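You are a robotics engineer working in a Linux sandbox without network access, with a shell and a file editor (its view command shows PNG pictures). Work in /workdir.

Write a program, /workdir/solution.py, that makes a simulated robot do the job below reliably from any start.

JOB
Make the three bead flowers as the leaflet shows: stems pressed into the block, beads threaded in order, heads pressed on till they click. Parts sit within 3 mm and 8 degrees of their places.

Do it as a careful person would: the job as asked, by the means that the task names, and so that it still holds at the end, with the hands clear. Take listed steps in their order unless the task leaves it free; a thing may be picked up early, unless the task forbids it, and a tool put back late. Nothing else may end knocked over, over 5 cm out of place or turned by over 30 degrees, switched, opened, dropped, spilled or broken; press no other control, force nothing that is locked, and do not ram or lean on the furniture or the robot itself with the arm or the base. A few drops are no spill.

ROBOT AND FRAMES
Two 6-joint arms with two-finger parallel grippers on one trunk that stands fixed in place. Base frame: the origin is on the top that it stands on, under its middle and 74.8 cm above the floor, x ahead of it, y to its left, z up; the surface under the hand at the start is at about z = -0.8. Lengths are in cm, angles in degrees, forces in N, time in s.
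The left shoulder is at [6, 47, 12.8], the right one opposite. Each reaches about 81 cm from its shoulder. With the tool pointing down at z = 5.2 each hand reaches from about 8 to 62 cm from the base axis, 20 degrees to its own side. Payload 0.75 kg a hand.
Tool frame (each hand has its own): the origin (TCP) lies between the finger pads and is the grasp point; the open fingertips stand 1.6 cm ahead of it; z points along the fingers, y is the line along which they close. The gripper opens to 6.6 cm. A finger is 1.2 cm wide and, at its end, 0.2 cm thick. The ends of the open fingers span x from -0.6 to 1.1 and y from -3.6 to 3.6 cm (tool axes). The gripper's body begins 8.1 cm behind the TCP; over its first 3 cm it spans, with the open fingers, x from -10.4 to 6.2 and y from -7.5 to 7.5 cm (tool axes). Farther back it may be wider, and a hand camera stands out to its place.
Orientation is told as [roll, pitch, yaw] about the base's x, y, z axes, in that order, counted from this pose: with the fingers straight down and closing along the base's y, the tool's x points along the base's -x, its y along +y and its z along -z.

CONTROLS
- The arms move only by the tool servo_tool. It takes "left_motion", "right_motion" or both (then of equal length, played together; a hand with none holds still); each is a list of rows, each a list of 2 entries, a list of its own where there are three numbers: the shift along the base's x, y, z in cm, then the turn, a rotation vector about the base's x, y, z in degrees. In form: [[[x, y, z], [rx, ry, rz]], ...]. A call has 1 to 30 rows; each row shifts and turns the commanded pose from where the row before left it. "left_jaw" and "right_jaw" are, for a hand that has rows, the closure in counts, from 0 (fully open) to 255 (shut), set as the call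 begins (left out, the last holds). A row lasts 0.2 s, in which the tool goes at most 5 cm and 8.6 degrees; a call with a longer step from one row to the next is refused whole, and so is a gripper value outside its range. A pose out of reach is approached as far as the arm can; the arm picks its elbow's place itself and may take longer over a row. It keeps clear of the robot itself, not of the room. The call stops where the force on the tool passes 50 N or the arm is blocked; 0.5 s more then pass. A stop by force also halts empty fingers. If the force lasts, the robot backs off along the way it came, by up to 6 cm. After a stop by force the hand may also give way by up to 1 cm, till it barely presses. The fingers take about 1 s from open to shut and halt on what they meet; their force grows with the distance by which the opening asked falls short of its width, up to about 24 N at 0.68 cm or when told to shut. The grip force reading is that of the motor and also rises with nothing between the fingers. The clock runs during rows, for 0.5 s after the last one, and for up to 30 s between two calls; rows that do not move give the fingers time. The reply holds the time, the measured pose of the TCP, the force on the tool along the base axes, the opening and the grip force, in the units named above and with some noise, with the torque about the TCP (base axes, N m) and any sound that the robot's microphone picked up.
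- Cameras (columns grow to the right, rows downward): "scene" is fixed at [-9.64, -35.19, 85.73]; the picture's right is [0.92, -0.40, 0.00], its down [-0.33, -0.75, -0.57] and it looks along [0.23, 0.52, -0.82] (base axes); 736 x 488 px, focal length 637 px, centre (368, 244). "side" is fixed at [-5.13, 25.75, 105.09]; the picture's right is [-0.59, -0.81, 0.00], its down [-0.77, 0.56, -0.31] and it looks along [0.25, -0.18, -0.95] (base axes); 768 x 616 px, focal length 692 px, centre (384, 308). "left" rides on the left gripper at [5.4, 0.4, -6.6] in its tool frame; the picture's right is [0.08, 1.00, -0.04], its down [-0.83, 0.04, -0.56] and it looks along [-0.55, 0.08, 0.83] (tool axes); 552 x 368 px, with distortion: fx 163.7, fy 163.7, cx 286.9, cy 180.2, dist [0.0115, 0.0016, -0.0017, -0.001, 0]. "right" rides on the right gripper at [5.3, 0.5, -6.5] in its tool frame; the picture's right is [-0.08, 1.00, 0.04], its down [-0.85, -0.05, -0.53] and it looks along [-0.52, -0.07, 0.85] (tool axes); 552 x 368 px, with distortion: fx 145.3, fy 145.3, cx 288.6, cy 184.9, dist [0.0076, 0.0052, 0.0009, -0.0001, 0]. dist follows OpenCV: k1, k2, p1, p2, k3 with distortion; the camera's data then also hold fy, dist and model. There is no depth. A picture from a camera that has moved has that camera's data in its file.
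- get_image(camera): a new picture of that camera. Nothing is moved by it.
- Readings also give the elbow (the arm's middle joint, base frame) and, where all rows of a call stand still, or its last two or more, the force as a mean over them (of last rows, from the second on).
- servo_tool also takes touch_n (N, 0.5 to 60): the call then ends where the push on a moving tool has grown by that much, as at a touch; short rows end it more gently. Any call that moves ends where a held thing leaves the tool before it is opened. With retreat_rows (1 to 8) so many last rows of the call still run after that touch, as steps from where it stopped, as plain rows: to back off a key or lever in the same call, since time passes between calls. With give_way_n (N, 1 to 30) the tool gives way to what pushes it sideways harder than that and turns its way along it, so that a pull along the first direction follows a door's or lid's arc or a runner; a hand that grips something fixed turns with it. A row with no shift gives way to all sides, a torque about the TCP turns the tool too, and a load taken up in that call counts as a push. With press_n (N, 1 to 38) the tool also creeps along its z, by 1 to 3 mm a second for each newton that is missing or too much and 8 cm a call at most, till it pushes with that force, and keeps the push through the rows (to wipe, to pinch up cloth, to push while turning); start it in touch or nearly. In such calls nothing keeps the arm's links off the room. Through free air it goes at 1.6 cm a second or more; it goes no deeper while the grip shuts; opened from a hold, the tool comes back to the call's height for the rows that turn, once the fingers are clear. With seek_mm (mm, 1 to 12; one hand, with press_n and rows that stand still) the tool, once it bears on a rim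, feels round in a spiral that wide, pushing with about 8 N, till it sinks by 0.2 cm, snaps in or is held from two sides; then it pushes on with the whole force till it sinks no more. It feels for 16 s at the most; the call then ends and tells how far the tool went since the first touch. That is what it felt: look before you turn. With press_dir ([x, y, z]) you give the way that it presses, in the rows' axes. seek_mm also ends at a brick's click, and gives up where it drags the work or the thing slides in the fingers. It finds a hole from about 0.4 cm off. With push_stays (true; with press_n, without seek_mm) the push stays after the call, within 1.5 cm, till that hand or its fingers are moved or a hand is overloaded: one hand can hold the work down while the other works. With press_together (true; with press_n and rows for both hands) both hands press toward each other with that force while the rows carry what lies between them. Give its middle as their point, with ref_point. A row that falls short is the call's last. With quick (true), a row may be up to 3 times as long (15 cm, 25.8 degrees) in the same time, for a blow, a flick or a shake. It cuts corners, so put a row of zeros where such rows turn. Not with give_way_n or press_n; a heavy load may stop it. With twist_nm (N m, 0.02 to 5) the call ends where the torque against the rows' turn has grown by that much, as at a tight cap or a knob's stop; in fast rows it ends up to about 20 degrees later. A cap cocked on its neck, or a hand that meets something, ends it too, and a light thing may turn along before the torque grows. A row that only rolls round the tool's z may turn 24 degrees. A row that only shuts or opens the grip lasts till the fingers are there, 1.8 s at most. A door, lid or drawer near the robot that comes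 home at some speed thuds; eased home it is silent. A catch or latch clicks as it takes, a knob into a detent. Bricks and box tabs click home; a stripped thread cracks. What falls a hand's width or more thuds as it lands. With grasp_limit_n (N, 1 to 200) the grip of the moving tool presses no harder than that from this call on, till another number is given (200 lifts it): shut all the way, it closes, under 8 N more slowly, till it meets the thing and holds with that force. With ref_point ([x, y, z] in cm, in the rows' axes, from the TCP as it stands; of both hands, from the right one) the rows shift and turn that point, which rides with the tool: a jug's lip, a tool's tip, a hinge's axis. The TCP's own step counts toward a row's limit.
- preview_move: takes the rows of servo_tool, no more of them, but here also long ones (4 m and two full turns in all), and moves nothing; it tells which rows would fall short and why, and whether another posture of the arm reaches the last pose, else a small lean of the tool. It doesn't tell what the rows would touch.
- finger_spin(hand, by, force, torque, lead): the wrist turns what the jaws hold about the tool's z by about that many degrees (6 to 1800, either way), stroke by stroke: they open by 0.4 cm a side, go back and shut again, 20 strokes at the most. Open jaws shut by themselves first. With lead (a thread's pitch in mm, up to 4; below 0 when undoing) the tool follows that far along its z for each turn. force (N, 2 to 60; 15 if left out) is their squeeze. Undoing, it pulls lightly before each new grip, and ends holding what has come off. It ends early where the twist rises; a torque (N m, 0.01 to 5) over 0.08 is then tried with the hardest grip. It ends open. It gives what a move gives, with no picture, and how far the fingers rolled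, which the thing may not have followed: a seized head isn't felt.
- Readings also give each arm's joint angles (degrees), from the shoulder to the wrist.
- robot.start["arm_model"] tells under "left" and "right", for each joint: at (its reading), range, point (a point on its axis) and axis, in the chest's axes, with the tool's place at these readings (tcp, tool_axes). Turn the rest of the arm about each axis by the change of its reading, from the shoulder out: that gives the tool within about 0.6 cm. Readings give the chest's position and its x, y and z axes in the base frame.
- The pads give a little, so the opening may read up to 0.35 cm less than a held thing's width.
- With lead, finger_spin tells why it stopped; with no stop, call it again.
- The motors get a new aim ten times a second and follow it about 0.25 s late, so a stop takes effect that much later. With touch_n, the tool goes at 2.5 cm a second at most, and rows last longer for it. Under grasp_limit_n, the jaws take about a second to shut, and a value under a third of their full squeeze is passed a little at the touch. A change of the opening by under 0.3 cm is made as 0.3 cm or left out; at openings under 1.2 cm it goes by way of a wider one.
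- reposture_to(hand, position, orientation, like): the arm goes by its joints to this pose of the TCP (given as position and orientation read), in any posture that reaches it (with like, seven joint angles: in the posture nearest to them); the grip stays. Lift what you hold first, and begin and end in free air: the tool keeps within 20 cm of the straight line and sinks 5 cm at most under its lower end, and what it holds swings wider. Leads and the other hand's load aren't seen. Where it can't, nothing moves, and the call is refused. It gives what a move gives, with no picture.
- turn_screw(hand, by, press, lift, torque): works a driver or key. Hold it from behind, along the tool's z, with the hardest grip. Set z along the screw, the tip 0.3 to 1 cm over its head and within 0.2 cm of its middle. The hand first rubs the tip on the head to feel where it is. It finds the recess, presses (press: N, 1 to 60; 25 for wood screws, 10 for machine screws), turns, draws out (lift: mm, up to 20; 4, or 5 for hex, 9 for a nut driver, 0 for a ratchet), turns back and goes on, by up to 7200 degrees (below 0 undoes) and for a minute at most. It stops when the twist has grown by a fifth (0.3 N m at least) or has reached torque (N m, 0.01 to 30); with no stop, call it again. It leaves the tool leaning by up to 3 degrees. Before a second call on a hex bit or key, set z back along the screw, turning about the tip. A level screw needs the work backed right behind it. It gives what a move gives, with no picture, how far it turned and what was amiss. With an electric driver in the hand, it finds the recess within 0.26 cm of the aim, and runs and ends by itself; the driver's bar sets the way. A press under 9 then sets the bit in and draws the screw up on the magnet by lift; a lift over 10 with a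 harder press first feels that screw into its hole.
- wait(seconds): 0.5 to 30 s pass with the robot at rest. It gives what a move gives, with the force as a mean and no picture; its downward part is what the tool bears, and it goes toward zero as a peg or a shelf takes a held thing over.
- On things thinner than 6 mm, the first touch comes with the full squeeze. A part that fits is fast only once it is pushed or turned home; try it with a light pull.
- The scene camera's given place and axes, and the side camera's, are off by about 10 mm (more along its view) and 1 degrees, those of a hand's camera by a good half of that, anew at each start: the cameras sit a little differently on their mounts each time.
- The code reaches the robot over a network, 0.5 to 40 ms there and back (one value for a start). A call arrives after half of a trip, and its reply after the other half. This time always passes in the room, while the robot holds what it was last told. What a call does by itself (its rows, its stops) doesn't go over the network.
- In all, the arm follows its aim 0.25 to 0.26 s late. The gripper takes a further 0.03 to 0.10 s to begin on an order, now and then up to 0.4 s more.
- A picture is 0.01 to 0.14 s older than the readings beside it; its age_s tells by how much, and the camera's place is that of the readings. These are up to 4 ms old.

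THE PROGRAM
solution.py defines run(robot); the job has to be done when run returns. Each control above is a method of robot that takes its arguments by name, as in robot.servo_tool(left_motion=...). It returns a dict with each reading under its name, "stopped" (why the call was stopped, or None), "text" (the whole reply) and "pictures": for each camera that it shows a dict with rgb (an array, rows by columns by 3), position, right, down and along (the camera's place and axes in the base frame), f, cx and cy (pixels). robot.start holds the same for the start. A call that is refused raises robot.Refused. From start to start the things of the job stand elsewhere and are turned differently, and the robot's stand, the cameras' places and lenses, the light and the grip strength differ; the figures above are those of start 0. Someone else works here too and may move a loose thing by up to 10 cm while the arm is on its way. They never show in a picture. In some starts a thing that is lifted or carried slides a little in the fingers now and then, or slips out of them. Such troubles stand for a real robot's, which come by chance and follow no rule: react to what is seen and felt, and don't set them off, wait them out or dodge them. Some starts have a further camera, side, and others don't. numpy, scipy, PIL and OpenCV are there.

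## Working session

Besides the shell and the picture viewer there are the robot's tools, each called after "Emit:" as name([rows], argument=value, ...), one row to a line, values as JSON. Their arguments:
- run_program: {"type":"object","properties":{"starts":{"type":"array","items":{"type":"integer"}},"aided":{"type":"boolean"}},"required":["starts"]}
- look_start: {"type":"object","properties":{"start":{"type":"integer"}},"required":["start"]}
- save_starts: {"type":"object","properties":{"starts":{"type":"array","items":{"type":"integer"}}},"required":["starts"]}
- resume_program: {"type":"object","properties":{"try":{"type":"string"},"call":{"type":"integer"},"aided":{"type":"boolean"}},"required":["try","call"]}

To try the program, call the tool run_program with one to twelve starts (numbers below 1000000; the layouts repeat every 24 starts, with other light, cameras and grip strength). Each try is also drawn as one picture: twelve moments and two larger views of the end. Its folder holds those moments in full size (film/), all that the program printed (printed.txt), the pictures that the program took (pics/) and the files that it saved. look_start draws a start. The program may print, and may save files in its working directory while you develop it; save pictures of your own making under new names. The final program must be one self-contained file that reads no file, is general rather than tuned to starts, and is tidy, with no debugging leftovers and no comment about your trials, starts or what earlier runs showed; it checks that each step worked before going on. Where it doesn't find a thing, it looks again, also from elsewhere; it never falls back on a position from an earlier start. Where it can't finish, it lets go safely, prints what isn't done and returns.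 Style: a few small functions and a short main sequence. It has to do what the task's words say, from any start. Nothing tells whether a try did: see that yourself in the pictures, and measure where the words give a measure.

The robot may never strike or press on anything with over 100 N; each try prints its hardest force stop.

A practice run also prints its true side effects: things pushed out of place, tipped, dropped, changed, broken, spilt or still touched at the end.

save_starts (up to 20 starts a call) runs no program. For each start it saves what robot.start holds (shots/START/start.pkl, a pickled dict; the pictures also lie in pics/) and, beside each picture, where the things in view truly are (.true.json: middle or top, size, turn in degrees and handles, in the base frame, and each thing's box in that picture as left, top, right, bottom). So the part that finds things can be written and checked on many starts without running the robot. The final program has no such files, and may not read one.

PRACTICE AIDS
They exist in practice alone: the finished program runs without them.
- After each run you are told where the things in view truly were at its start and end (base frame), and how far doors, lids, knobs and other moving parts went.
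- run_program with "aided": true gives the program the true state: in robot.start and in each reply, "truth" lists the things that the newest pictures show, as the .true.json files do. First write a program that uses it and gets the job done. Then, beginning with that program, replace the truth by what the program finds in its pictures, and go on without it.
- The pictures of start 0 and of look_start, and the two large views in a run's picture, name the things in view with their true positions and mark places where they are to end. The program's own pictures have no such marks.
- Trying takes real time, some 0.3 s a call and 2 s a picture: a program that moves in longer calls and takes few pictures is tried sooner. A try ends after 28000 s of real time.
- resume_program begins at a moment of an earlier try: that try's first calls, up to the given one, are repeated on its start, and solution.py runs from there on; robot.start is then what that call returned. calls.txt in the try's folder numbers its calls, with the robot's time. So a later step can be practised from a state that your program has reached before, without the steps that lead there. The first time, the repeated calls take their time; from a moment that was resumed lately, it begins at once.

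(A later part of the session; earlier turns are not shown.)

```bash
cd /workdir && cat src/a_arm.py src/b_view.py
```

```text
"""Builds the three bead flowers. Lengths are in cm, angles in degrees, forces in N."""
import copy
import itertools
import time
from dataclasses import dataclass, field, replace

import cv2
import numpy as np
from scipy import ndimage
from scipy.spatial.transform import Rotation

X, Y, Z = np.eye(3)
DOWN = np.diag([-1.0, 1.0, -1.0])
RANDOM = np.random.default_rng(0)


class Failed(Exception):
    """A step did not work out."""


# ---------------------------------------------------------------- geometry

def norm(v):
    return np.linalg.norm(v, axis=-1)


def unit(v):
    return v / np.maximum(norm(v), 1e-9)[..., None]


def flat(v):
    return v * [1, 1, 0]


def turn(vector):
    """Rotation matrix of a rotation vector."""
    return cv2.Rodrigues(np.radians(vector))[0]


def turn_between(start, end):
    return Rotation.from_matrix(end @ start.T).as_rotvec(degrees=True)


def angle(a, b):
    return np.degrees(np.arctan2(max((a @ a) * (b @ b) - (a @ b) ** 2, 0) ** 0.5, a @ b))


def swing(a, b):
    """The smallest rotation that takes direction a to direction b."""
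    return turn(unit(np.cross(a, b)) * angle(a, b))


def heading(v):
    return np.degrees(np.arctan2(v[1], v[0]))


def wrap(degrees, period=360):
    return (degrees + period / 2) % period - period / 2


def circle(count):
    t = np.linspace(0, 2 * np.pi, count, endpoint=False)
    return np.c_[np.cos(t), np.sin(t), 0 * t]


def lattice(*axes):
    return np.stack(np.meshgrid(*axes, indexing="ij"), -1).reshape(-1, len(axes)).astype(float)


def damped_solve(matrix, target, damping=0.06):
    return np.linalg.solve(matrix.T @ matrix + damping**2 * np.eye(matrix.shape[1]), matrix.T @ target)


@dataclass
class Pose:
    p: np.ndarray
    R: np.ndarray = field(default_factory=lambda: np.eye(3))

    def __call__(self, points):
        return self.p + np.asarray(points) @ self.R.T

    def __mul__(self, other):
        return Pose(self(other.p), self.R @ other.R)

    def __add__(self, shift):
        return Pose(self.p + shift, self.R)

    @property
    def inv(self):
        return Pose(-self.p @ self.R, self.R.T)

    @property
    def axis(self):
        return self.R[:, 2]

    def towards(self, other, share):
        return Pose(self.p + share * (other.p - self.p), turn(share * turn_between(self.R, other.R)) @ self.R)


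@dataclass(eq=False)
class Solid:
    """A box whose upright edges may be rounded."""
    pose: Pose
    half: np.ndarray
    rounding: float = 0.0

    @property
    def points(self):
        corners = lattice(*[np.linspace(-1, 1, 5)] * 3) * (self.half - self.rounding * (X + Y))
        return self.pose((corners[:, None] + self.rounding * circle(8)).reshape(-1, 3))

    def distance(self, points):
        x, y, z = np.moveaxis(abs((points - self.pose.p) @ self.pose.R) - self.half, -1, 0)
        return corner_distance(corner_distance(x + self.rounding, y + self.rounding) - self.rounding, z)


def corner_distance(a, b):
    return np.hypot(np.maximum(a, 0), np.maximum(b, 0)) + np.minimum(np.maximum(a, b), 0)


# ---------------------------------------------------------------- arms

UPPER_ARM, FOREARM, HAND = np.array([5.955, 0, 30]), 30.0, 19.98
FULL_GAP, FINGERTIP = 6.6, 1.6
JOINTS = [0, 1, 3, 4, 5, 6]
STIFFNESS = np.radians([43, 265, 227, 78, 37, 10]) * 100   # N cm for each degree
FRICTION = np.array([0.35, 0.45, 0.3, 0.05, 0.1, 0.1])     # degrees by which a joint trails its aim
SAG, SAG_PER_CM = np.array([0, 0, 0.25, 0, 0.15, 0]), np.array([0, 0.025, 0, 0, 0, 0])
ROW_LIMITS, SINK_STEP = np.array([4.5, 8.3]), 0.4


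class Arm:
    """One arm. Poses are true poses: the calibrated joint offsets are taken into account."""

    def __init__(self, robot, side):
        model = robot.start["arm_model"][side]
        self.robot, self.side = robot, side
        self.sign = model["axis"][0][2]
        self.shoulder = np.add(model["point"][1], robot.start["chest position"])
        self.limits = np.array(model["range"])[JOINTS]
        self.offsets, self.balance, self.heard = np.zeros(6), np.ones(3), ""
        self.load = None   # the part in the fingers, placed in the tool's frame
        self.read(robot.start)
        self.forget_aim()
        self.mount = self.told_mount = self.pose.inv * camera_pose(robot.start["pictures"][side])

    def links(self, q):
        """Frames at the shoulder, the elbow, the wrist and the TCP."""
        upper = Pose(self.shoulder, turn(Z * self.sign * q[0]) @ turn(Y * q[1]))
        fore = upper * Pose(UPPER_ARM, turn(Y * q[2]))
        wrist = fore * Pose(Z * FOREARM, turn(Z * self.sign * q[3]) @ turn(Y * q[4]))
        return upper, fore, wrist, wrist * Pose(Z * HAND, turn(Z * self.sign * q[5]))

    def tool(self, q):
        return self.links(q)[3]

    def jacobian(self, q):
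        """Shift and turn of the tool for one degree of each joint."""
        upper, fore, wrist, tool = self.links(q)
        axes = np.array([self.sign * Z, upper.R[:, 1], fore.R[:, 1],
                         self.sign * fore.axis, wrist.R[:, 1], self.sign * tool.axis])
        levers = tool.p - np.array([upper.p, upper.p, fore.p, wrist.p, wrist.p, wrist.p])
        return np.c_[np.radians(np.cross(axes, levers)), axes].T

    def joints_for(self, pose, spare=1.0):
        """Joint angles for a tool pose, or None where it is out of reach."""
        reach = pose.p - HAND * pose.axis - self.shoulder
        span, upper = norm(reach), norm(UPPER_ARM)
        if not 8 < span < upper + FOREARM - 0.5 - 0.1 * spare:
            return None
        lean = angle(reach, Z) - np.degrees(np.arccos((span**2 + upper**2 - FOREARM**2) / (2 * span * upper)))
        fore = angle(reach, Z) + np.degrees(np.arccos((span**2 + FOREARM**2 - upper**2) / (2 * span * FOREARM)))
        lean -= angle(UPPER_ARM, Z)
        w = (turn(Z * heading(reach)) @ turn(Y * fore)).T @ pose.R
        q = np.array([self.sign * heading(reach), lean, fore - lean, self.sign * heading(w[:, 2]),
                      angle(w[:, 2], Z), self.sign * heading([-w[2, 0], w[2, 1]])])
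        inside = np.all((q - self.offsets > self.limits[:, 0] + spare) & (q - self.offsets < self.limits[:, 1] - spare))
        return q if inside and q[4] > 8 + spare and abs(q[3]) < 110 else None

    @property
    def joints(self):
        return self.q + self.offsets

    @property
    def pose(self):
        return self.tool(self.joints)

    def sharpened(self, q, told):
        """Rounded joint readings, made finer by the reading of the tool's pose."""
        rough, weights = self.tool(q), np.repeat([20.0, 3.0], 3)
        miss = np.r_[told.p - rough.p, turn_between(rough.R, told.R)]
        return q + damped_solve(self.jacobian(q) * weights[:, None], miss * weights, 1)

    def read(self, reply):
        def get(name):
            return np.array(reply[f"{self.side}_{name}"])
        told = Pose(get("position"), Rotation.from_euler("xyz", get("orientation"), degrees=True).as_matrix() @ DOWN)
        self.q = self.sharpened(get("joint angles")[JOINTS], told)
        self.gap, self.push = float(get("finger_gap")), get("ft_force")[2]
        self.heard += str(reply.get("heard") or "")

    def forget_aim(self):
        self.aim, self.goal, self.way, self.lead = self.q, self.joints, np.zeros(6), np.zeros(6)

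    def sync(self):
        """Makes the pose that the motors aim at equal to the present one, and thereby known."""
        pose = self.tool(self.q)
        self.forget_aim()
        self.read(self.robot.reposture_to(
            hand=self.side, position=pose.p.tolist(), like=np.insert(self.q, 2, 0).tolist(),
            orientation=Rotation.from_matrix(pose.R @ DOWN).as_euler("xyz", degrees=True).tolist()))

    def rows_to(self, q):
        """Rows that turn the joints evenly to q, aiming beyond it by their friction and sag."""
        self.way = np.clip(self.way + (q - self.goal) / 0.04, -1, 1)
        sag = SAG + SAG_PER_CM * norm(flat(self.links(q)[2].p - self.shoulder))
        start, self.aim, self.goal = self.aim, q - self.offsets + self.lead + FRICTION * self.way - sag, q
        count = 1
        while True:
            poses = [self.tool(between) for between in np.linspace(start, self.aim, count + 1)]
            rows = np.array([[b.p - a.p, turn_between(a.R, b.R)] for a, b in zip(poses, poses[1:])])
            load = np.max(norm(rows) / ROW_LIMITS)
            if load <= 1:
                return rows.tolist()
            count = int(np.ceil(count * load))

    def play(self, path, gap=None):
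        """Sends the joints through a list of postures; gap sets the opening of the fingers first."""
        jaw = {} if gap is None else {f"{self.side}_jaw": int(np.clip(255 * (1 - gap / FULL_GAP), 0, 255))}
        rows = [row for q in path for row in self.rows_to(q)]
        for first in range(0, len(rows), 30):
            reply = self.robot.servo_tool(**{f"{self.side}_motion": rows[first:first + 30]}, **jaw)
            self.read(reply)
            if reply["stopped"] or "would meet" in reply["text"]:
                self.forget_aim()
                raise Failed(reply["stopped"] or "the robot is in its own way")

    def grip(self, gap):
        self.play([self.goal] * 3, gap)

    def postures(self, start, end, step):
        """Joint angles along a straight line of the tool; None for those out of reach."""
        count = int(max(norm(end.p - start.p), norm(turn_between(start.R, end.R)) / 2) / step) + 1
        return [self.joints_for(start.towards(end, (i + 1) / count), 0) for i in range(count)]

    def line(self, pose, step=3.0, gap=None):
        path = self.postures(self.tool(self.goal), pose, step)
        if any(q is None for q in path):
            raise Failed(f"out of the {self.side} arm's reach")
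        self.play(path, gap)

    def steer(self, point, gain=0.7):
        """Learns by how much a point of the tool misses its place. The wrist, which sticks least, mends it sideways."""
        pose, jacobian = self.pose, self.jacobian(self.joints)
        miss = np.clip(self.tool(self.goal)(point) - pose(point), -0.7, 0.7) * gain
        moves = jacobian[:3] + np.cross(np.radians(jacobian[3:].T), pose.R @ point).T
        self.lead = self.lead + damped_solve(jacobian, [0, 0, 0.7 * miss[2], 0, 0, 0])
        self.lead[3:5] += damped_solve(moves[:2, 3:5], miss[:2])

    def sink(self, pose, point=np.zeros(3), steps=4):
        """Comes down onto a pose in short steps, so that no joint sticks or reverses, and steers on the way."""
        self.line(pose + steps * SINK_STEP * Z, 2)
        for left in range(steps - 1, -1, -1):
            self.steer(point)
            self.line(pose + left * SINK_STEP * Z)

    def probe(self, pose, depth):
        """Goes gently down from a pose, and tells how far the tool got before something resisted."""
        idle = self.push
        DEV["probe"] = []  #DEV
        for step in np.arange(0.1, depth, 0.3):
            self.line(pose + -step * Z)
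            DEV["probe"].append(f"{self.pose.p[2] - pose.p[2]:.2f}/{self.push - idle:.0f}")  #DEV
            if self.push - idle > 4.5:
                say("      probe", *DEV["probe"])  #DEV
                return pose.p[2] - self.pose.p[2]
        say("      probe", *DEV["probe"])  #DEV
        return np.inf

    def press(self, pose, force):
        """Bends the soft joints just so far that the tool at this pose pushes straight down with that force."""
        q = self.joints_for(pose, 0)
        q = q + np.degrees(self.jacobian(q)[2] * -force) / STIFFNESS
        self.play(np.linspace(self.goal, q, 3)[1:])


def tool_pose(position, yaw, tilt):
    """The tool with its camera looking towards the yaw and its fingers tilted that way from straight down."""
    return Pose(np.array(position, float), turn(Z * yaw) @ turn(-Y * tilt) @ DOWN)


def camera_pose(picture):
    axes = np.stack([picture[name] for name in ("right", "down", "along")], 1)
    return Pose(np.array(picture["position"], float), Rotation.from_matrix(axes).as_matrix())


# ---------------------------------------------------------------- pictures

CHROMA_AXES = unit(np.array([[1, -1, 0], [1, 1, -2]])).T.astype(np.float32)
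FINGER_GREY = np.array([1.09, 1.0, 0.93])
EDGE_BIAS = 0.5   # pixels by which blur may make all outlines look wider or narrower
# Hue, usual saturation and hue tolerance in log-chroma space.
COLOURS = {"green": (146, 0.42, 45), "teal": (-151, 0.45, 35), "blue": (-112, 0.45, 35), "purple": (-55, 0.38, 38),
           "pink": (-4, 0.24, 45), "red": (37, 0.9, 38), "orange": (63, 0.7, 35), "yellow": (85, 0.85, 28),
           "olive": (122, 0.38, 48), "brown": (50, 0.45, 40), "wood": (65, 0.4, 60)}


class View:
    """A hand camera's picture and the place that it was taken from."""

    def __init__(self, picture, arm):
        self.rgb, self.arm, self.gap = picture["rgb"], arm, arm.gap
        self.size = np.array(self.rgb.shape[1::-1])
        self.focal = np.array([picture["f"], picture.get("fy", picture["f"])])
        self.middle = np.array([picture["cx"], picture["cy"]]) - 0.5
        self.dist = np.array(picture.get("dist", np.zeros(5)))
        self.q = arm.sharpened(arm.q, camera_pose(picture) * arm.told_mount.inv)
        self.follow_arm()

    def follow_arm(self):
        """Applies the arm's calibration to the camera's place and colours, and masks the fingers."""
        self.tool = self.arm.tool(self.q + self.arm.offsets)
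        self.pose = self.tool * self.arm.mount
        self.colours = np.minimum(self.rgb * self.arm.balance, 255).astype(np.float32)
        self.hidden = np.zeros(self.rgb.shape[:2], np.uint8)
        for piece in finger_pieces(self.gap):
            self.hide(self.tool(piece))

    def hide(self, points):
        """Masks a convex thing."""
        points = points[(points - self.pose.p) @ self.pose.axis > 0.2]
        if len(points):
            pixels = self.project(points).astype(np.float32)
            cv2.fillConvexPoly(self.hidden, np.round(8 * cv2.convexHull(pixels)).astype(np.int32), 1, shift=3)

    def hide_load(self):
        if self.arm.load:
            self.hide(self.tool(self.arm.load.pose(self.arm.load.points)))

    def in_hand(self):
        """The view as if it had ridden along with the hand since, like the part that the hand holds."""
        view = copy.copy(self)
        view.pose = self.arm.pose * self.arm.mount
        return view

    def project(self, points):
        local = (np.asarray(points) - self.pose.p) @ self.pose.R
        xy = local[..., :2] / np.maximum(local[..., 2:], 0.2)
        k1, k2, p1, p2 = self.dist[:4]
        x, y = np.clip(xy[..., 0], -3, 3), np.clip(xy[..., 1], -3, 3)
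        r2 = np.minimum(x * x + y * y, 1.1 * np.sum((self.size / 2 / self.focal) ** 2))
        skew = np.stack([2 * p1 * x * y + p2 * (r2 + 2 * x * x), p1 * (r2 + 2 * y * y) + 2 * p2 * x * y], -1)
        return (xy * (1 + k1 * r2 + k2 * r2 * r2)[..., None] + skew) * self.focal + self.middle

    def local_rays(self, pixels):
        matrix = np.r_[np.c_[np.diag(self.focal), self.middle], [Z]]
        xy = cv2.undistortPoints(np.array(pixels, float).reshape(-1, 1, 2), matrix, self.dist)[:, 0]
        return unit(np.c_[xy, np.ones(len(xy))])

    def shows(self, pixels):
        return sample(self.hidden, pixels, outside=1) == 0

    def zoom(self, points):
        """Pixels for each cm at these points."""
        return self.focal[0] / norm(points - self.pose.p)


def look(arm):
    """Takes a picture once the hand has come to rest."""
    time.sleep(0.4)
    return View(arm.robot.get_image(camera=arm.side)["pictures"][arm.side], arm)


def finger_pieces(gap):
    """Convex pieces of both fingers in the tool frame."""
    sections = [(1.6, -0.2, 0.9, 0.2), (-1.5, -0.9, 1.6, 1.4), (-3.6, -2.0, 2.2, 2.6), (-6.8, -2.4, 2.2, 2.6)]
    return [np.array([[x, side * (gap / 2 + y), z] for z, *xs, thick in pair for x in xs for y in (0, thick)])
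            for side in (-1, 1) for pair in zip(sections, sections[1:])]


def sample(image, pixels, outside=0):
    """Interpolated image values at an array of pixel positions."""
    shape = pixels.shape[:-1]
    where = pixels.astype(np.float32).reshape(-1, shape[-1] if shape else 1, 2)
    values = cv2.remap(image, where, None, cv2.INTER_LINEAR, borderValue=outside)
    return values.reshape(shape + image.shape[2:])


def logs(rgb):
    return np.log(rgb + 8)


def likeness(rgb, colour):
    """How well pixels match a colour: 0 is not at all, 1 is fully."""
    chroma = logs(rgb) @ CHROMA_AXES
    if colour == "white":
        return np.clip(1.4 - norm(chroma) / 0.16, 0, 1)
    hue, saturation, tolerance = COLOURS[colour]
    along, across = np.moveaxis(chroma @ turn(Z * hue)[:2, :2].astype(np.float32), -1, 0)
    off = np.degrees(np.arctan2(across, along)) / tolerance
    return np.clip(along / saturation, 0, 1.2) * np.clip(1 - off**2, 0, 1)


# ---------------------------------------------------------------- fitting outlines

@dataclass
class Piece:
    """A convex piece of a thing. A mark lies on the other pieces and faces one way; a hole is a colourless mark."""
    points: np.ndarray
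    colour: str = None
    faces: np.ndarray = None


def trace(view, pieces):
    """For each visible (pose, piece): its index, points along its outline, their pixels and outward normals.

    Later pieces hide earlier ones, and pieces of one colour merge.
    """
    loops = []
    for index, (pose, piece) in enumerate(pieces):
        if piece.faces is None or angle(pose.R @ piece.faces, view.pose.p - pose(piece.points[0])) < 72:
            pixels = view.project(pose(piece.points))
            loop = cv2.convexHull(pixels.astype(np.float32), returnPoints=False)[:, 0]
            steps = np.diff(pixels[np.r_[loop, loop[0]]], axis=0)
            loops.append((index, pose, piece, loop, pixels[loop], norm(steps), unit(steps)[:, ::-1] * [1, -1]))
    for index, pose, piece, loop, _, lengths, normals in loops:
        way = np.r_[0, np.cumsum(lengths + lengths.mean())]
        spots = np.linspace(0, way[-1], int(np.clip(lengths.sum() / 2, 14, 160)), endpoint=False)
        points = np.stack([np.interp(spots, way, column) for column in piece.points[np.r_[loop, loop[0]]].T], 1)
        pixels = view.project(pose(points))
        normals = normals[np.minimum(np.searchsorted(way, spots, "right"), len(loop)) - 1]
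        seen = view.shows(pixels + 1.5 * normals)
        for other, _, cover, _, corners, _, sides in loops:
            merged = other < index and piece.faces is None and piece.colour == cover.colour
            if cover.faces is None and (other > index or merged):
                seen &= np.max((pixels + normals) @ sides.T - np.sum(corners * sides, 1), 1) > 0
        if seen.sum() >= 3:
            yield index, points[seen], pixels[seen], normals[seen]


def edges(view, pixels, normals, colour, reach):
    """For each normal the way to the likeliest edge of a piece, its strength and how well its colour fits (0 to 1)."""
    steps = np.arange(-round(2 * reach) - 6, round(2 * reach) + 7) / 2
    lines = pixels[:, None] + normals[:, None] * steps[:, None]
    beside = normals[:, None, ::-1] * [0.8, -0.8]
    profile = sum(sample(view.colours, lines + k * beside) for k in (-1, 0, 1)) / 3
    slope = ndimage.gaussian_filter1d(profile, 1.3, axis=1, order=1)
    steep = np.hypot(slope.mean(2), 1.5 * norm(slope @ CHROMA_AXES))
    profile = ndimage.uniform_filter1d(profile, 3, axis=1)
    change = np.roll(logs(profile), -3, 1) - np.roll(logs(profile), 3, 1)
    fits, contrast = np.maximum(change.mean(2), 0), 0
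    if colour:
        like = likeness(profile, colour)
        inside, outside = np.maximum(np.roll(like, 3, 1), np.roll(like, 6, 1)), np.roll(like, -3, 1)
        contrast = np.hypot(change.mean(2), norm(change @ CHROMA_AXES))
        fits = np.maximum(inside - outside, 0) + inside * contrast * (1.5 if colour == "white" else 0.7)
        contrast = contrast * (outside < inside + 0.1)
    peak = (steep >= np.roll(steep, 1, 1)) & (steep > np.roll(steep, -1, 1)) & (abs(steps) <= reach) & view.shows(lines)
    strength, fits = np.tanh(2.5 * fits + 0.6 * contrast) * peak, np.minimum(5 * fits, 1) * peak
    rows, best = np.arange(len(pixels)), np.argmax(strength * np.exp(-(steps / reach) ** 2), 1)
    a, b, c = steep[rows, best - 1], steep[rows, best], steep[rows, best + 1]
    ways = steps[best] + np.clip(0.25 * (a - c) / np.minimum(a - 2 * b + c, -1e-6), -0.3, 0.3)
    return ways, strength[rows, best], fits[rows, best]


def fit(views, model, spread, reach=0.5):
    """Fits outlines to the edges in some views.

    model(x) lists (pose, piece) pairs for the unknowns x, which are expected within spread of zero.
    Returns x and, for each piece, how many of its outline's points lie on an edge and how many are in sight.
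    """
    spread = np.array(spread, float)
    x = np.zeros(len(spread))
    counts = np.zeros((2, len(model(x))))
    for shrink in (1, 1, 0.7, 0.45, 0.25, 0.1, 0.1):
        pieces, nudged, rows = model(x), [model(x + nudge) for nudge in np.diag(0.01 * spread)], []
        for view in views:
            for index, points, pixels, normals in trace(view, pieces):
                span = np.clip(shrink * reach * view.zoom(pieces[index][0](points.mean(0))), 1.5, 40)
                moved = view.project([other[index][0](points) for other in nudged])
                rows.append((100 * np.sum((moved - pixels) * normals, 2).T,
                             *edges(view, pixels, normals, pieces[index][1].colour, span),
                             np.full(len(points), span), np.full(len(points), index)))
        if not rows:
            return x, 0 * counts
        slopes, misses, strengths, fits, reaches, owners = map(np.concatenate, zip(*rows))
        slopes = np.c_[slopes, np.full(len(slopes), EDGE_BIAS)]
        step, weights = np.zeros(len(x) + 1), strengths / reaches
        for _ in range(4):
            step = np.linalg.lstsq(np.r_[slopes * weights[:, None], np.eye(len(step))],
                                   np.r_[misses * weights, -x / spread, 0], rcond=None)[0]
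            weights = strengths / reaches / np.sqrt(1 + (4 * (misses - slopes @ step) / reaches) ** 2)
        x = x + step[:-1] * spread
        hits = (abs(misses - slopes @ step) < 1.1) * fits
        counts = np.array([np.bincount(owners, w, counts.shape[1]) for w in (hits, None)], float)
    return x, counts


def lathe(profile, count=24):
    """Points of a solid of revolution with the given (radius, height) profile."""
    return np.concatenate([radius * circle(count) + height * Z for radius, height in profile])
```

```bash
cd /workdir && cat src/c_cal.py src/d_parts.py src/e_survey.py
```

```text
# ---------------------------------------------------------------- calibration

class Matches:
    """Spots that show in two pictures each: the two views and the two rays in their cameras' axes."""

    def __init__(self, views):
        self.views, found = views, []
        features = [self.features(view) for view in views]
        for (i, (rays_i, looks_i)), (j, (rays_j, looks_j)) in itertools.combinations(enumerate(features), 2):
            if min(len(rays_i), len(rays_j)) < 2:
                continue
            apart = np.sqrt(np.maximum(2 - 2 * looks_i @ looks_j.T, 0))
            best, two = apart.argmin(1), np.partition(apart, 1, axis=1)
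            sure = (two[:, 0] < 0.75 * two[:, 1]) & (apart.argmin(0)[best] == np.arange(len(best)))
            found += [((i, j), (rays_i[k], rays_j[best[k]])) for k in np.flatnonzero(sure)]
        self.pairs, self.rays = map(np.array, zip(*found))

    @staticmethod
    def features(view):
        sift = cv2.SIFT_create(contrastThreshold=0.015, enable_precise_upscale=True)
        spots, looks = sift.detectAndCompute(cv2.cvtColor(view.rgb, cv2.COLOR_RGB2GRAY),
                                             1 - cv2.dilate(view.hidden, np.ones((11, 11))))
        small = [i for i, spot in enumerate(spots) if spot.size < 12]
        if not small:
            return [], []
        return view.local_rays([spots[i].pt for i in small]), np.sqrt(looks / looks.sum(1, keepdims=True))[small]

    def lines(self, cameras):
        origins = np.array([camera.p for camera in cameras])[self.pairs]
        rays = np.einsum("nkij,nkj->nki", np.array([camera.R for camera in cameras])[self.pairs], self.rays)
        return origins[:, 0], origins[:, 1], rays[:, 0], rays[:, 1]

    def misses(self, cameras):
        """Angles by which the two rays of each match pass each other."""
        a, b, u, v = self.lines(cameras)
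        base = unit(a - b)
        return np.degrees(np.sum(np.cross(u, v) * base, 1) / np.hypot(norm(np.cross(u, base)), norm(np.cross(v, base))))

    def points(self):
        """The places of the spots whose rays meet clearly."""
        cameras = [view.pose for view in self.views]
        a, b, u, v = self.lines(cameras)
        normal = np.cross(u, v)
        depth = np.sum(np.cross(b - a, v) * normal, 1) / np.sum(normal * normal, 1)
        return (a + depth[:, None] * u)[(abs(self.misses(cameras)) < 0.15) & (norm(normal) > 0.15) & (depth > 10)]


def calibrate(arms, matches):
    """Finds the joint offsets and camera mounts with which the rays of all matches meet."""
    spread = np.tile(np.repeat([2.0, 1.5, 3.0, 0.5, 0.5], [1, 2, 3, 3, 3]), len(arms))

    def misses(x):
        for arm, own in zip(arms, np.split(x * spread, len(arms))):
            arm.offsets, arm.mount = own[:6], Pose(arm.told_mount.p + own[6:9], turn(own[9:]) @ arm.told_mount.R)
        return matches.misses([view.arm.tool(view.q + view.arm.offsets) * view.arm.mount for view in matches.views])

    x, eye = np.zeros(len(spread)), np.eye(len(spread))
    for scale in (4, 3, 2, 1.2, 0.7, 0.4, 0.25, 0.15, 0.15, 0.15):
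        miss, step = misses(x), np.zeros(len(x))
        slopes = np.stack([(misses(x + 1e-3 * nudge) - miss) / 1e-3 for nudge in eye], 1)
        for _ in range(4):
            weights = 1 / (1 + ((miss + slopes @ step) / scale) ** 2) / scale
            step = -np.linalg.lstsq(np.r_[slopes * weights[:, None], eye], np.r_[miss * weights, x], rcond=None)[0]
        x = x + step
    if np.sum(abs(misses(x)) < 0.15) < max(100, 0.1 * len(miss)):
        raise Failed("the hand cameras' pictures do not fit together")
    for arm in arms:
        balance_colours(arm, [view for view in matches.views if view.arm is arm])
    for view in matches.views:
        view.follow_arm()


def balance_colours(arm, views):
    """Takes a camera's colour cast from its grey fingers."""
    pixels = np.median([view.rgb[views[0].hidden > 0] for view in views], 0)
    gains = FINGER_GREY / pixels[pixels.sum(1) <= np.percentile(pixels.sum(1), 60)].mean(0)
    arm.balance = gains / gains.min()


# ---------------------------------------------------------------- the kit

STEMS = {"yellow": (9.07, 3), "green": (13.7, 5), "orange": (12.55, 4)}   # length, and beads that fit on it
BEADS = {"green": ("round", 3), "purple": ("cube", 2), "teal": ("barrel", 1), "pink": ("round", 2),
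         "orange": ("disc", 2), "yellow": ("barrel", 1), "white": ("round", 1)}
BLOCK, RING_SPACING, STEM_DEPTH, HEAD_DEPTH = np.array([22, 8, 3.2]), 7.0, 2.2, 1.2


@dataclass(eq=False)
class Part:
    """A part of the kit. Its frame lies in the middle of its foot, with z up along its hole."""
    sort: str
    colour: str
    pieces: list
    waist: float            # height at which it is gripped
    sides: int = 0          # faces or petals; 0 for a round part
    pose: Pose = None       # None while its place is unknown

    def __post_init__(self):
        self.points = np.concatenate([piece.points for piece in self.pieces])
        self.radius, self.height = norm(flat(self.points)).max(), self.points[:, 2].max()

    def __str__(self):
        return f"{self.colour} {self.sort}"

    @property
    def middle(self):
        return self.pose(self.waist * Z)

    @property
    def upright(self):
        return angle(self.pose.axis, Z) < 20

    @property
    def solid(self):
        half = np.array([self.radius, self.radius, self.height / 2])
        return Solid(self.pose * Pose(half * Z), half, self.radius)

    def resting(self, place, lean, yaw):
        """The part as it lies with its middle over a place, leaning towards the yaw."""
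        rotation = turn(Z * yaw) @ turn(Y * lean) @ turn(Z * 180 / (self.sides or 0.5))
        return self.at(Pose(place - flat(rotation[:, 2]) * self.waist - Z * np.min(self.points @ rotation[2]), rotation))

    def at(self, pose):
        return replace(self, pose=pose)

    def scaled(self, scale):
        pieces = [replace(piece, points=scale * piece.points) for piece in self.pieces]
        return replace(self, pieces=pieces, waist=scale * self.waist)


def bead(colour, form):
    radius, end, half = {"round": (1.2, 0.62, 1.03), "disc": (1.5, 1.4, 0.57), "barrel": (0.98, 0.74, 1.3),
                         "cube": (1.38, 1.38, 1.0)}[form]
    profile = [(np.sqrt(radius**2 - (radius**2 - end**2) * t * t), half * (1 + t)) for t in np.linspace(-1, 1, 7)]
    sides = 4 if form == "cube" else 0
    holes = [Piece(lathe([(0.43, half + way * half)], 16), None, way * Z) for way in (1, -1)]
    return Part("bead", colour, [Piece(lathe(profile, sides or 24), colour)] + holes, half, sides)


def blossom(colour, petals, spread, width, low, high):
    plate = [lathe([(width, low), (width, high)], 16) + spread * way for way in circle(petals)]
    plate.append(lathe([(spread, low), (spread, high)]))
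    eye = lathe([(0.78, high), (0.73, high + 0.28), (0.4, high + 0.43), (0, high + 0.48)])
    pieces = [socket()] + [Piece(points, colour) for points in plate] + [Piece(eye, "yellow", Z)]
    return Part("head", colour, pieces, (low + high) / 2, petals)


def rod(colour, radius, low, high):
    return Piece(lathe([(radius - 0.1, low), (radius, low + 0.4), (radius, high - 0.1), (radius - 0.05, high)], 16), colour)


def socket():
    return Piece(lathe([(0.98, 0), (0.92, 1.45)]), "green")


def kit():
    cup = lathe([(0.9, 1.45), (1.25, 1.7), (1.53, 2.2), (1.65, 3), (1.56, 3.75), (1.38, 4.62)])
    parts = [Part("stem", colour, [rod(colour.replace("green", "olive"), 0.28, 0, length)], length - 2)
             for colour, (length, _) in STEMS.items()]
    parts += [Part("head", "red", [socket(), Piece(cup, "red")], 3.0),
              blossom("blue", 5, 1.3, 0.97, 1.45, 2.4), blossom("white", 9, 1.77, 0.51, 1.4, 2.25)]
    return parts + [bead(colour, form) for colour, (form, count) in BEADS.items() for _ in range(count)]


def ring(colour, scale):
    """A coloured ring on the block and the hole in it."""
    return [Piece(1.8 * scale * circle(32), colour, Z), Piece(0.41 * scale * circle(16), None, Z)]


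def nudged(pose, x, pivot):
    """A pose shifted by x[:3] and turned by x[3:] about a point of its own."""
    return Pose(pose(pivot) + x[:3], turn(x[3:6]) @ pose.R) * Pose(-pivot)


def share(counts):
    """The share of some outlines that lies on edges."""
    return counts[0].sum() / (counts[1].sum() + 8)


def measure(views, part, reach, spread):
    """The pose of a part that lies within reach of where it is thought to be, and how well its pieces show there.

    spread tells by how much it may be shifted along x, y, z and tipped about x, y.
    """
    def model(x):
        return list(itertools.product([nudged(part.pose, x, part.waist * Z)], part.pieces))
    x, counts = fit(views, model, [*spread, 15 if part.sides or not part.upright else 0.01], reach)
    return nudged(part.pose, x, part.waist * Z), counts


def certainty(part, counts):
    """How well a part shows: the mean share of its outlines of each colour, and of its hole, that lies on edges."""
    colours = np.array([str(piece.colour) for piece in part.pieces])
    groups = [counts[:, colours == colour] for colour in set(colours)]
    return np.mean([share(group) for group in groups if group[1].sum() > 0.08 * counts[1].sum()] or [0])


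def surest(found):
    return max(found, key=lambda item: item[1])


def locate(views, part, reach, rise=0.3):
    """The pose of a part that may be off by reach and rise, and how certain it is. A standing stem has its end in a hole."""
    lean = 0.5
    if part.sort == "stem" and part.upright:
        part, lean = replace(part, pieces=[rod(part.pieces[0].colour, part.radius, 4.2, part.height)]), 1.5
    pose, counts = measure(views, part, reach, [reach, reach, rise, lean, lean])
    return pose, certainty(part, counts)


# ---------------------------------------------------------------- maps of the table

CELL = 0.25


def grid(xs, ys):
    return np.stack(np.meshgrid(np.arange(*xs, CELL), np.arange(*ys, CELL), 0, indexing="ij"), -1)[:, :, 0]


TABLE = grid((-8, 74), (-32, 72))


def mosaic(views, places, facing=Z, sharpness=6, images=None):
    """The colours at some places, mostly from the views that look straight at them; grey where none does."""
    total, weight = 0 if images else 1e-3, 1e-5
    for view, image in zip(views, images or [view.colours for view in views]):
        pixels = view.project(places)
        clear = sample(cv2.erode(1 - view.hidden, np.ones((9, 9)), borderValue=0), pixels)
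        worth = clear * np.maximum(unit(view.pose.p - places) @ facing, 0) ** sharpness
        total, weight = total + sample(image, pixels) * worth[..., None], weight + worth
    return (total / weight[..., None]).astype(np.float32)


def annulus(inner, outer):
    steps = np.arange(-int(outer / CELL), int(outer / CELL) + 1) * CELL
    radii = np.hypot(*np.meshgrid(steps, steps))
    return ((radii >= inner) & (radii <= outer)).astype(np.uint8)


def around(image, inner, outer):
    """The mean of a map over a ring round each cell."""
    return cv2.filter2D(image, -1, annulus(inner, outer) / annulus(inner, outer).sum())


def spot(image, radius, colour):
    """By how much round spots of this radius and colour stand out in a mosaic."""
    like = likeness(image, colour)
    return np.maximum(around(like, 0, 0.8 * radius) - 0.8 * around(like, 1.3 * radius + 0.1, 1.3 * radius + 0.5), 0)


def hole(image):
    """By how much each cell of a mosaic is darker than all of a small ring round it."""
    light = around(logs(image).mean(2), 0, 0.3)
    return np.tanh(np.maximum(cv2.erode(light, annulus(0.55, 0.76)) - light, 0) / 0.2)


def value_at(image, places):
    return sample(image, (places - TABLE[0, 0])[..., 1::-1] / CELL)


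def peaks(score, count):
    """The places and values of a map's highest peaks."""
    tops = (score == cv2.dilate(score, np.ones((11, 11)))) & (score > 0)
    best = np.argsort(-score[tops])[:count]
    return list(zip(TABLE[tops][best], score[tops][best]))


def nearest_views(views, place, count=5):
    """The nearest views of a place, all from one hand."""
    showing = [view for view in views if view.shows(view.project(place + circle(6))).all()]
    showing = sorted(showing, key=lambda view: norm(view.pose.p - place))[:count + 2]
    return max(([view for view in showing if view.arm is other.arm] for other in showing), key=len, default=[])[:count]


# ---------------------------------------------------------------- the leaflet

def leaflet_plane(points):
    """A frame at the foot of the leaning plane that holds most points: x to the right, y up the sheet."""
    points = points[(points[:, 2] > 3.5) & (norm(points) < 110)]
    a, b, c = points[RANDOM.integers(len(points), size=(3, 500))]
    normals = unit(np.cross(b - a, c - a))
    near = abs(normals @ points.T - np.sum(normals * a, 1)[:, None]) < 0.6
    points = points[near[np.argmax(near.sum(1) * (abs(normals[:, 0]) > 0.5))]]
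    middle = points[points[:, 1] > -22].mean(0)
    normal = np.linalg.svd(points - middle, full_matrices=False)[2][2]
    normal = -np.sign(normal[0]) * normal
    right = unit(np.cross(Z, normal))
    up = np.cross(normal, right)
    return Pose(middle - up * middle[2] / up[2], np.stack([right, up, normal], 1)), points


def wall(start, yaw, distance):
    return Solid(Pose(start, turn(Z * yaw)) * Pose(X * (distance + 20)), np.array([20, 200, 200]))


class Leaflet:
    """The leaflet seen flat, measured by the brown block drawn on it. It and the sheet beside it stand before a wall."""

    def __init__(self, views, points):
        self.pose, points = leaflet_plane(points)
        self.page = grid((-25, 38), (0, 35))
        image = mosaic(views, self.pose(self.page), self.pose.axis, 3)
        paper = np.median(image[norm(self.page - [5, 14, 0]) < 11], 0)
        self.image = image * paper.mean() / paper
        brown = (likeness(self.image, "brown") > 0.3) & (self.image.mean(2) < 0.75 * paper.mean())
        labels, count = ndimage.label(ndimage.binary_opening(brown & (abs(self.page[..., 1] - 3.5) < 2.5), np.ones((24, 6))))
        if not count:
            raise Failed("the leaflet was not found")
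        block = self.page[labels == 1 + np.argmax(np.bincount(labels.ravel())[1:])]
        self.corner, width = np.array([block[:, 0].min(), np.percentile(block[:, 1], 97)]), np.ptp(block[:, 0])
        self.zoom = width / BLOCK[0]
        spans = [self.corner[0] + width * np.array([-0.44, 1.05])]
        beyond = [x for x in self.pose.inv(points)[:, 0] if x > spans[0][1] + 12]
        spans += [(min(beyond) - 4, min(beyond) + 45)] if beyond else []
        self.sheets = [Solid(self.pose * Pose(np.array([(left + right) / 2, 0.52 * width, -8])),
                             np.array([(right - left) / 2, 0.54 * width, 8])) for left, right in spans]
        self.wall = wall(flat(self.pose.p), heading(-self.pose.axis), 0.62 * width)

    def read(self, parts):
        """For each stem the beads and the head that the drawing shows on it: the best matching use of all parts."""
        likes = {part.colour: np.sqrt(likeness(self.image, part.colour)) for part in parts}

        def match(part, column, below):
            height = sum(other.height + 0.12 for other in below) + part.waist + 0.25
            spots = lattice([-0.7, 0, 0.7], np.linspace(-0.6, 0.6, 4) * min(part.waist, 1)) + [4 + 7 * column, height]
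            cells = (self.corner + self.zoom * spots - self.page[0, 0, :2]) / CELL
            return sample(likes[part.colour], cells[:, ::-1]).mean()

        beams = [(0, [])]
        for column, (_, count) in enumerate(STEMS.values()):
            for level, sort in enumerate(["bead"] * count + ["head"]):
                beams = [(score + match(part, column, used[len(used) - level:]), used + [part]) for score, used in beams
                         for part in {p.colour: p for p in parts if p.sort == sort and p not in used}.values()]
                beams = sorted(beams, key=lambda beam: -beam[0])[:60]
        order = iter(beams[0][1])
        self.scores = beams[0][0], beams[1][0]  #DEV
        return [[stem] + list(itertools.islice(order, STEMS[stem.colour][1] + 1)) for stem in parts[:3]]
```

```bash
cd /workdir && cat src/f_scene.py
```

```text
# ---------------------------------------------------------------- the scene

RACK = np.array([20.5, 6.5, 3.0])
USUAL_TABLE = -0.5
SURE, FAINT = 0.4, 0.25   # the share of an outline that must show to find a part, and to know it again


@dataclass(eq=False)
class Flower:
    parts: list          # stem, beads, head
    scale: float
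    foot: Pose           # the middle of its ring on the block
    done: int = 0        # how many of the parts are mounted
    firm: bool = True    # false till the last of them has clicked or, if it is a bead, has been seen in its place

    @property
    def last(self):
        return self.parts[self.done - 1]

    @property
    def to_do(self):
        return self.parts[self.done - (not self.firm):]

    def seat(self, index):
        """How far above the ring the foot of one of its parts belongs."""
        return {"stem": -STEM_DEPTH * self.scale, "bead": sum(part.height for part in self.parts[1:index]),
                "head": self.parts[0].height - (STEM_DEPTH + HEAD_DEPTH) * self.scale}[self.parts[index].sort]

    @property
    def mouth(self):
        """How far above the ring the next part meets the flower."""
        return self.parts[0].height + self.seat(0) if self.done else 0.0

    @property
    def depth(self):
        """How far the hand takes the next part beyond the mouth. A bead slides the rest."""
        part, whole = self.parts[self.done], self.mouth - self.seat(self.done)
        return max(part.height + 0.4, whole - 4.5) if part.sort == "bead" else whole

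    def stand(self, foot):
        self.foot = foot
        for index, part in enumerate(self.parts[:self.done]):
            part.pose = foot * Pose(Z * self.seat(index), turn(Z * heading((foot.inv * part.pose).R[:, 0])))

    def add(self, pose, firm):
        self.parts[self.done].pose, self.done, self.firm = pose, self.done + 1, firm
        self.stand(self.foot)

    def undo(self):
        self.last.pose, self.done, self.firm = None, self.done - 1, True

    def column(self):
        """The ring and all that surely is mounted on it, as one upright thing."""
        stem, count = self.parts[0], len(self.parts) - len(self.to_do)
        pieces = ring(stem.colour, self.scale)
        for part in self.parts[1:count][-2:]:
            pieces += [Piece((self.foot.inv * part.pose)(p.points), p.colour) for p in part.pieces if p.faces is None]
        if 0 < count < len(self.parts):
            pieces.append(rod(stem.colour, stem.radius, sum(part.height for part in self.parts[1:count]), self.mouth))
        return Part("flower", stem.colour, pieces, self.mouth, pose=Pose(self.foot.p, swing(self.foot.axis, Z) @ self.foot.R))

    def map(self, views):
        """How much each place looks like the flower's uppermost bead or head, or like its ring."""
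        if self.done < 2:
            return spot(mosaic(views, TABLE + Z * self.foot.p, sharpness=3), 1.8, self.parts[0].colour)
        return np.max([spot(mosaic(views, TABLE + Z * part.middle, sharpness=3), part.radius, part.colour)
                       for part in self.parts[1:self.done][-2:]], 0)


def find_block(views, flowers, stretch):
    """The pose of the block's top, with x from the first ring to the last, and by how much it is larger than thought."""
    first, second, third = (flower.map(views) + 0.02 for flower in flowers)
    spacing, columns = RING_SPACING * flowers[0].scale, [flower.column().pieces for flower in flowers]
    found = []
    for place, score in peaks(second, 12):
        scores = score * value_at(first, place - spacing * circle(120)) * value_at(third, place + spacing * circle(120))
        found.append((scores.max(), Pose(place + Z * flowers[1].foot.p, turn(Z * 3.0 * scores.argmax()))))
    guess = max(found, key=lambda item: item[0])[1]

    def model(x):
        top = Pose(guess.p + x[:3], turn(Z * x[3]) @ guess.R * (1 + x[4]))
        return [(top * Pose(X * spacing * (i - 1)), piece) for i, pieces in enumerate(columns) for piece in pieces]
    x, counts = fit(nearest_views(views, guess.p, 8), model, [1, 1, 0.6, 5, stretch], 1.0)
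    say("   block", share(counts))  #DEV
    if share(counts) < FAINT:
        raise Failed("the block was not found")
    return Pose(guess.p + x[:3], turn(Z * x[3]) @ guess.R), 1 + x[4]


class Scene:
    """What is known of the things on the table."""

    def __init__(self, views, points):
        self.leaflet = Leaflet(views, points)
        orders, foot = self.leaflet.read(kit()), Pose(Z * (USUAL_TABLE + BLOCK[2]))
        self.block, self.scale = find_block(views, [Flower(parts, 1, foot) for parts in orders], 0.06)
        self.table = self.block.p[2] - BLOCK[2] * self.scale
        self.flowers = [Flower([part.scaled(self.scale) for part in parts], self.scale, self.block) for parts in orders]
        self.rack = []
        self.survey(views)
        self.walls = [self.leaflet.wall, self.find_wall(mosaic(views, TABLE + Z * self.table))]
        self.clutter = self.find_clutter(mosaic(views, TABLE + Z * (self.table + 1.5)))

    @property
    def parts(self):
        return [part for flower in self.flowers for part in flower.parts]

    @property
    def loose(self):
        return [part for flower in self.flowers for part in flower.parts[flower.done:]]

    @property
    def stands(self):
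        half = BLOCK * self.scale / 2
        return [Solid(self.block + -half * Z, half, 2)] + self.rack

    def ground(self, places):
        """The places on the table, the block or the rack under some points."""
        height = np.full(places.shape[:-1], self.table)
        for stand in self.stands:
            height[stand.distance(flat(places) + stand.pose.p * Z) < 0] = stand.pose.p[2] + stand.half[2]
        return flat(places) + height[..., None] * Z

    def survey(self, views):
        """Finds the block and all loose parts in views from above."""
        for view in views:
            view.hide_load()
            for sheet in self.leaflet.sheets:
                view.hide(sheet.pose(lattice(np.linspace(-1, 1, 9), np.linspace(-0.7, 1, 9), [1]) * sheet.half))
        self.block = find_block(views, self.flowers, 0.001)[0]
        for index, flower in enumerate(self.flowers):
            flower.stand(self.block * Pose(X * RING_SPACING * self.scale * (index - 1)))
        for part in self.loose:
            part.pose = None
        for stem in sorted((part for part in self.loose if part.sort == "stem"), key=lambda part: -part.height):
            self.choose(stem, views, self.stem_map(stem, views), None, True)
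        self.rack = self.rack or [self.find_rack()]
        hands = [[view for view in views if view.arm is arm] for arm in dict.fromkeys(view.arm for view in views)]
        closeness = [np.clip(1.8 - np.min([norm(flat(TABLE - view.pose.p)) for view in own], 0) / 35, 0, 1) for own in hands]
        for level, usual in itertools.product((self.table, self.block.p[2]), (True, False)):
            missing = [part for part in self.loose if part.pose is None and part.sort != "stem"]
            layers = [{height: mosaic(own, TABLE + Z * (level + height), sharpness=4) for height in (1.1, 2.0, 2.6)}
                      for own in hands if missing]
            for part in sorted(missing, key=lambda part: (part.sort == "bead", part.colour == "white", -part.radius)):
                scores = np.max([part_map(part, images, usual) * close for images, close in zip(layers, closeness)], 0)
                self.choose(part, views, scores, level, usual)

    def stem_map(self, stem, views):
        """How well a thin upright line of the stem's colour and length shows at each place."""
        lines = [cv2.morphologyEx(likeness(view.colours, stem.pieces[0].colour), cv2.MORPH_TOPHAT, np.ones((13, 13)))
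                 for view in views]
        lines = [cv2.merge([cv2.dilate(line, np.ones((3, 3)))] * 2) for line in lines]
        layers = [mosaic(views, TABLE + Z * (self.table + height), sharpness=1, images=lines)[..., 0]
                  for height in np.linspace(RACK[2] + 0.6, stem.height, 4)]
        return np.mean(np.sqrt(layers), 0) ** 2

    def choose(self, part, views, scores, level, usual):
        """Tries a part's outline on the highest free peaks of a map, and puts the part where both agree best."""
        taken = [other.solid for other in self.parts if other.pose is not None] + self.leaflet.sheets
        places = [(self.ground(place), score) for place, score in peaks(scores, 50)]
        places = [(place, score) for place, score in places
                  if all(solid.distance(place + Z) > 0.4 for solid in taken) and (level is None or abs(place[2] - level) < 1)]
        best = 0.04 if usual and part.sort != "stem" else 0.07
        for place, score in places[:12]:
            pose, shown = self.match(part, views, place, usual) if 0.7 * score > best else (None, 0)
            if shown > 0.3: say("  ", part, usual, pose.p, shown, float(score))  #DEV
            if shown > SURE and shown**3 * score > best and all(solid.distance(pose(Z * part.waist)) > 0.4 for solid in taken):
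                part.pose, best = pose, shown**3 * score

    def match(self, part, views, place, usual):
        """The best fitting pose of a part near a place, among those it usually has or those that a fall gives."""
        views = nearest_views(views, place + Z * min(part.height, 7))
        if part.sort == "stem":
            guesses = [part.resting(flat(place) + Z * (self.table + 0.6), 0, 0)]
        elif usual != (part.colour == "red"):
            guesses = [part.resting(place, 0, yaw) for yaw in (np.arange(3) * 120 / part.sides if part.sides else [0])]
        else:
            guesses = [part.resting(place, 78 if part.sort == "head" else 90, yaw) for yaw in np.arange(0, 360, 45.0)]
        pose, shown = surest(locate(views, guess, 0.9) for guess in guesses)
        for change in RANDOM.normal(0, [0.3, 0.3, 0.6, 0, 0, 15], (8, 6)):
            if 0.2 < shown < 0.7:
                pose, shown = surest([(pose, shown), locate(views, part.at(nudged(pose, change, part.waist * Z)), 0.7)])
        return pose, shown

    def find_rack(self):
        stems = [flower.parts[0] for flower in self.flowers]
        if any(stem.pose is None for stem in stems):
            raise Failed("not all stems were found")
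        a, b = max(itertools.combinations([stem.pose(Z) for stem in stems], 2), key=lambda pair: norm(pair[0] - pair[1]))
        half = RACK * self.scale / 2
        return Solid(Pose(flat(a + b) / 2 + Z * (self.table + half[2]), turn(Z * heading(b - a))), half)

    def find_wall(self, image):
        """The wall on the left, which runs square to the leaflet along the edge of the wooden table."""
        frame = Pose(Z * 0.0, turn(Z * heading(-self.leaflet.pose.R[:, 0])))
        things = np.concatenate([thing.points for thing in self.rack + [p.solid for p in self.parts if p.pose is not None]])
        lines = frame.inv(things)[:, 0].max() + np.arange(-1, 14, CELL)
        wood = value_at(likeness(image, "wood"), frame(lattice(lines, np.arange(-60, -18), [0]))).reshape(len(lines), -1)
        drop = np.percentile(wood[:-6] - wood[6:], 60, axis=1)
        edge = lines[3 + np.argmax(drop)] if drop.max() > 0.08 else lines[-1]
        return wall(frame.p, heading(frame.R[:, 0]), edge + 1)

    def find_clutter(self, image):
        """Low posts on the coloured things that are no part of the kit."""
        usual = cv2.medianBlur(image.astype(np.uint8), 45).astype(np.float32)
        coloured = norm((logs(image) - logs(usual)) @ CHROMA_AXES) > 0.17
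        places = TABLE[::6, ::6][coloured[::6, ::6]] + Z * (self.table + 1.1)
        for thing in self.stands + self.leaflet.sheets + [part.solid for part in self.parts if part.pose is not None]:
            places = places[thing.distance(places) > 1.5]
        return [Solid(Pose(place), np.array([1.3, 1.3, 1.1]), 1.3) for place in places]


def part_map(part, images, upright):
    """How much each place looks like a bead or a head, in mosaics made at several heights."""
    top = images[min(images, key=lambda height: abs(height - part.height))]
    body = spot(images[1.1 if part.waist < 1.6 else 2.0], 0.95 * part.radius, part.colour)
    if not upright or part.colour == "red":
        return body
    if part.sort == "head":
        return spot(top, 0.8, "yellow") * around(likeness(top, part.colour), 1.2, 1.9)
    if part.colour == "white":
        return hole(top) * around(likeness(top, "white") * top.mean(2) / 255, 0.5, 1.0)
    return (cv2.dilate(body, np.ones((5, 5))) + 0.2) * hole(top) + 0.2 * body
```

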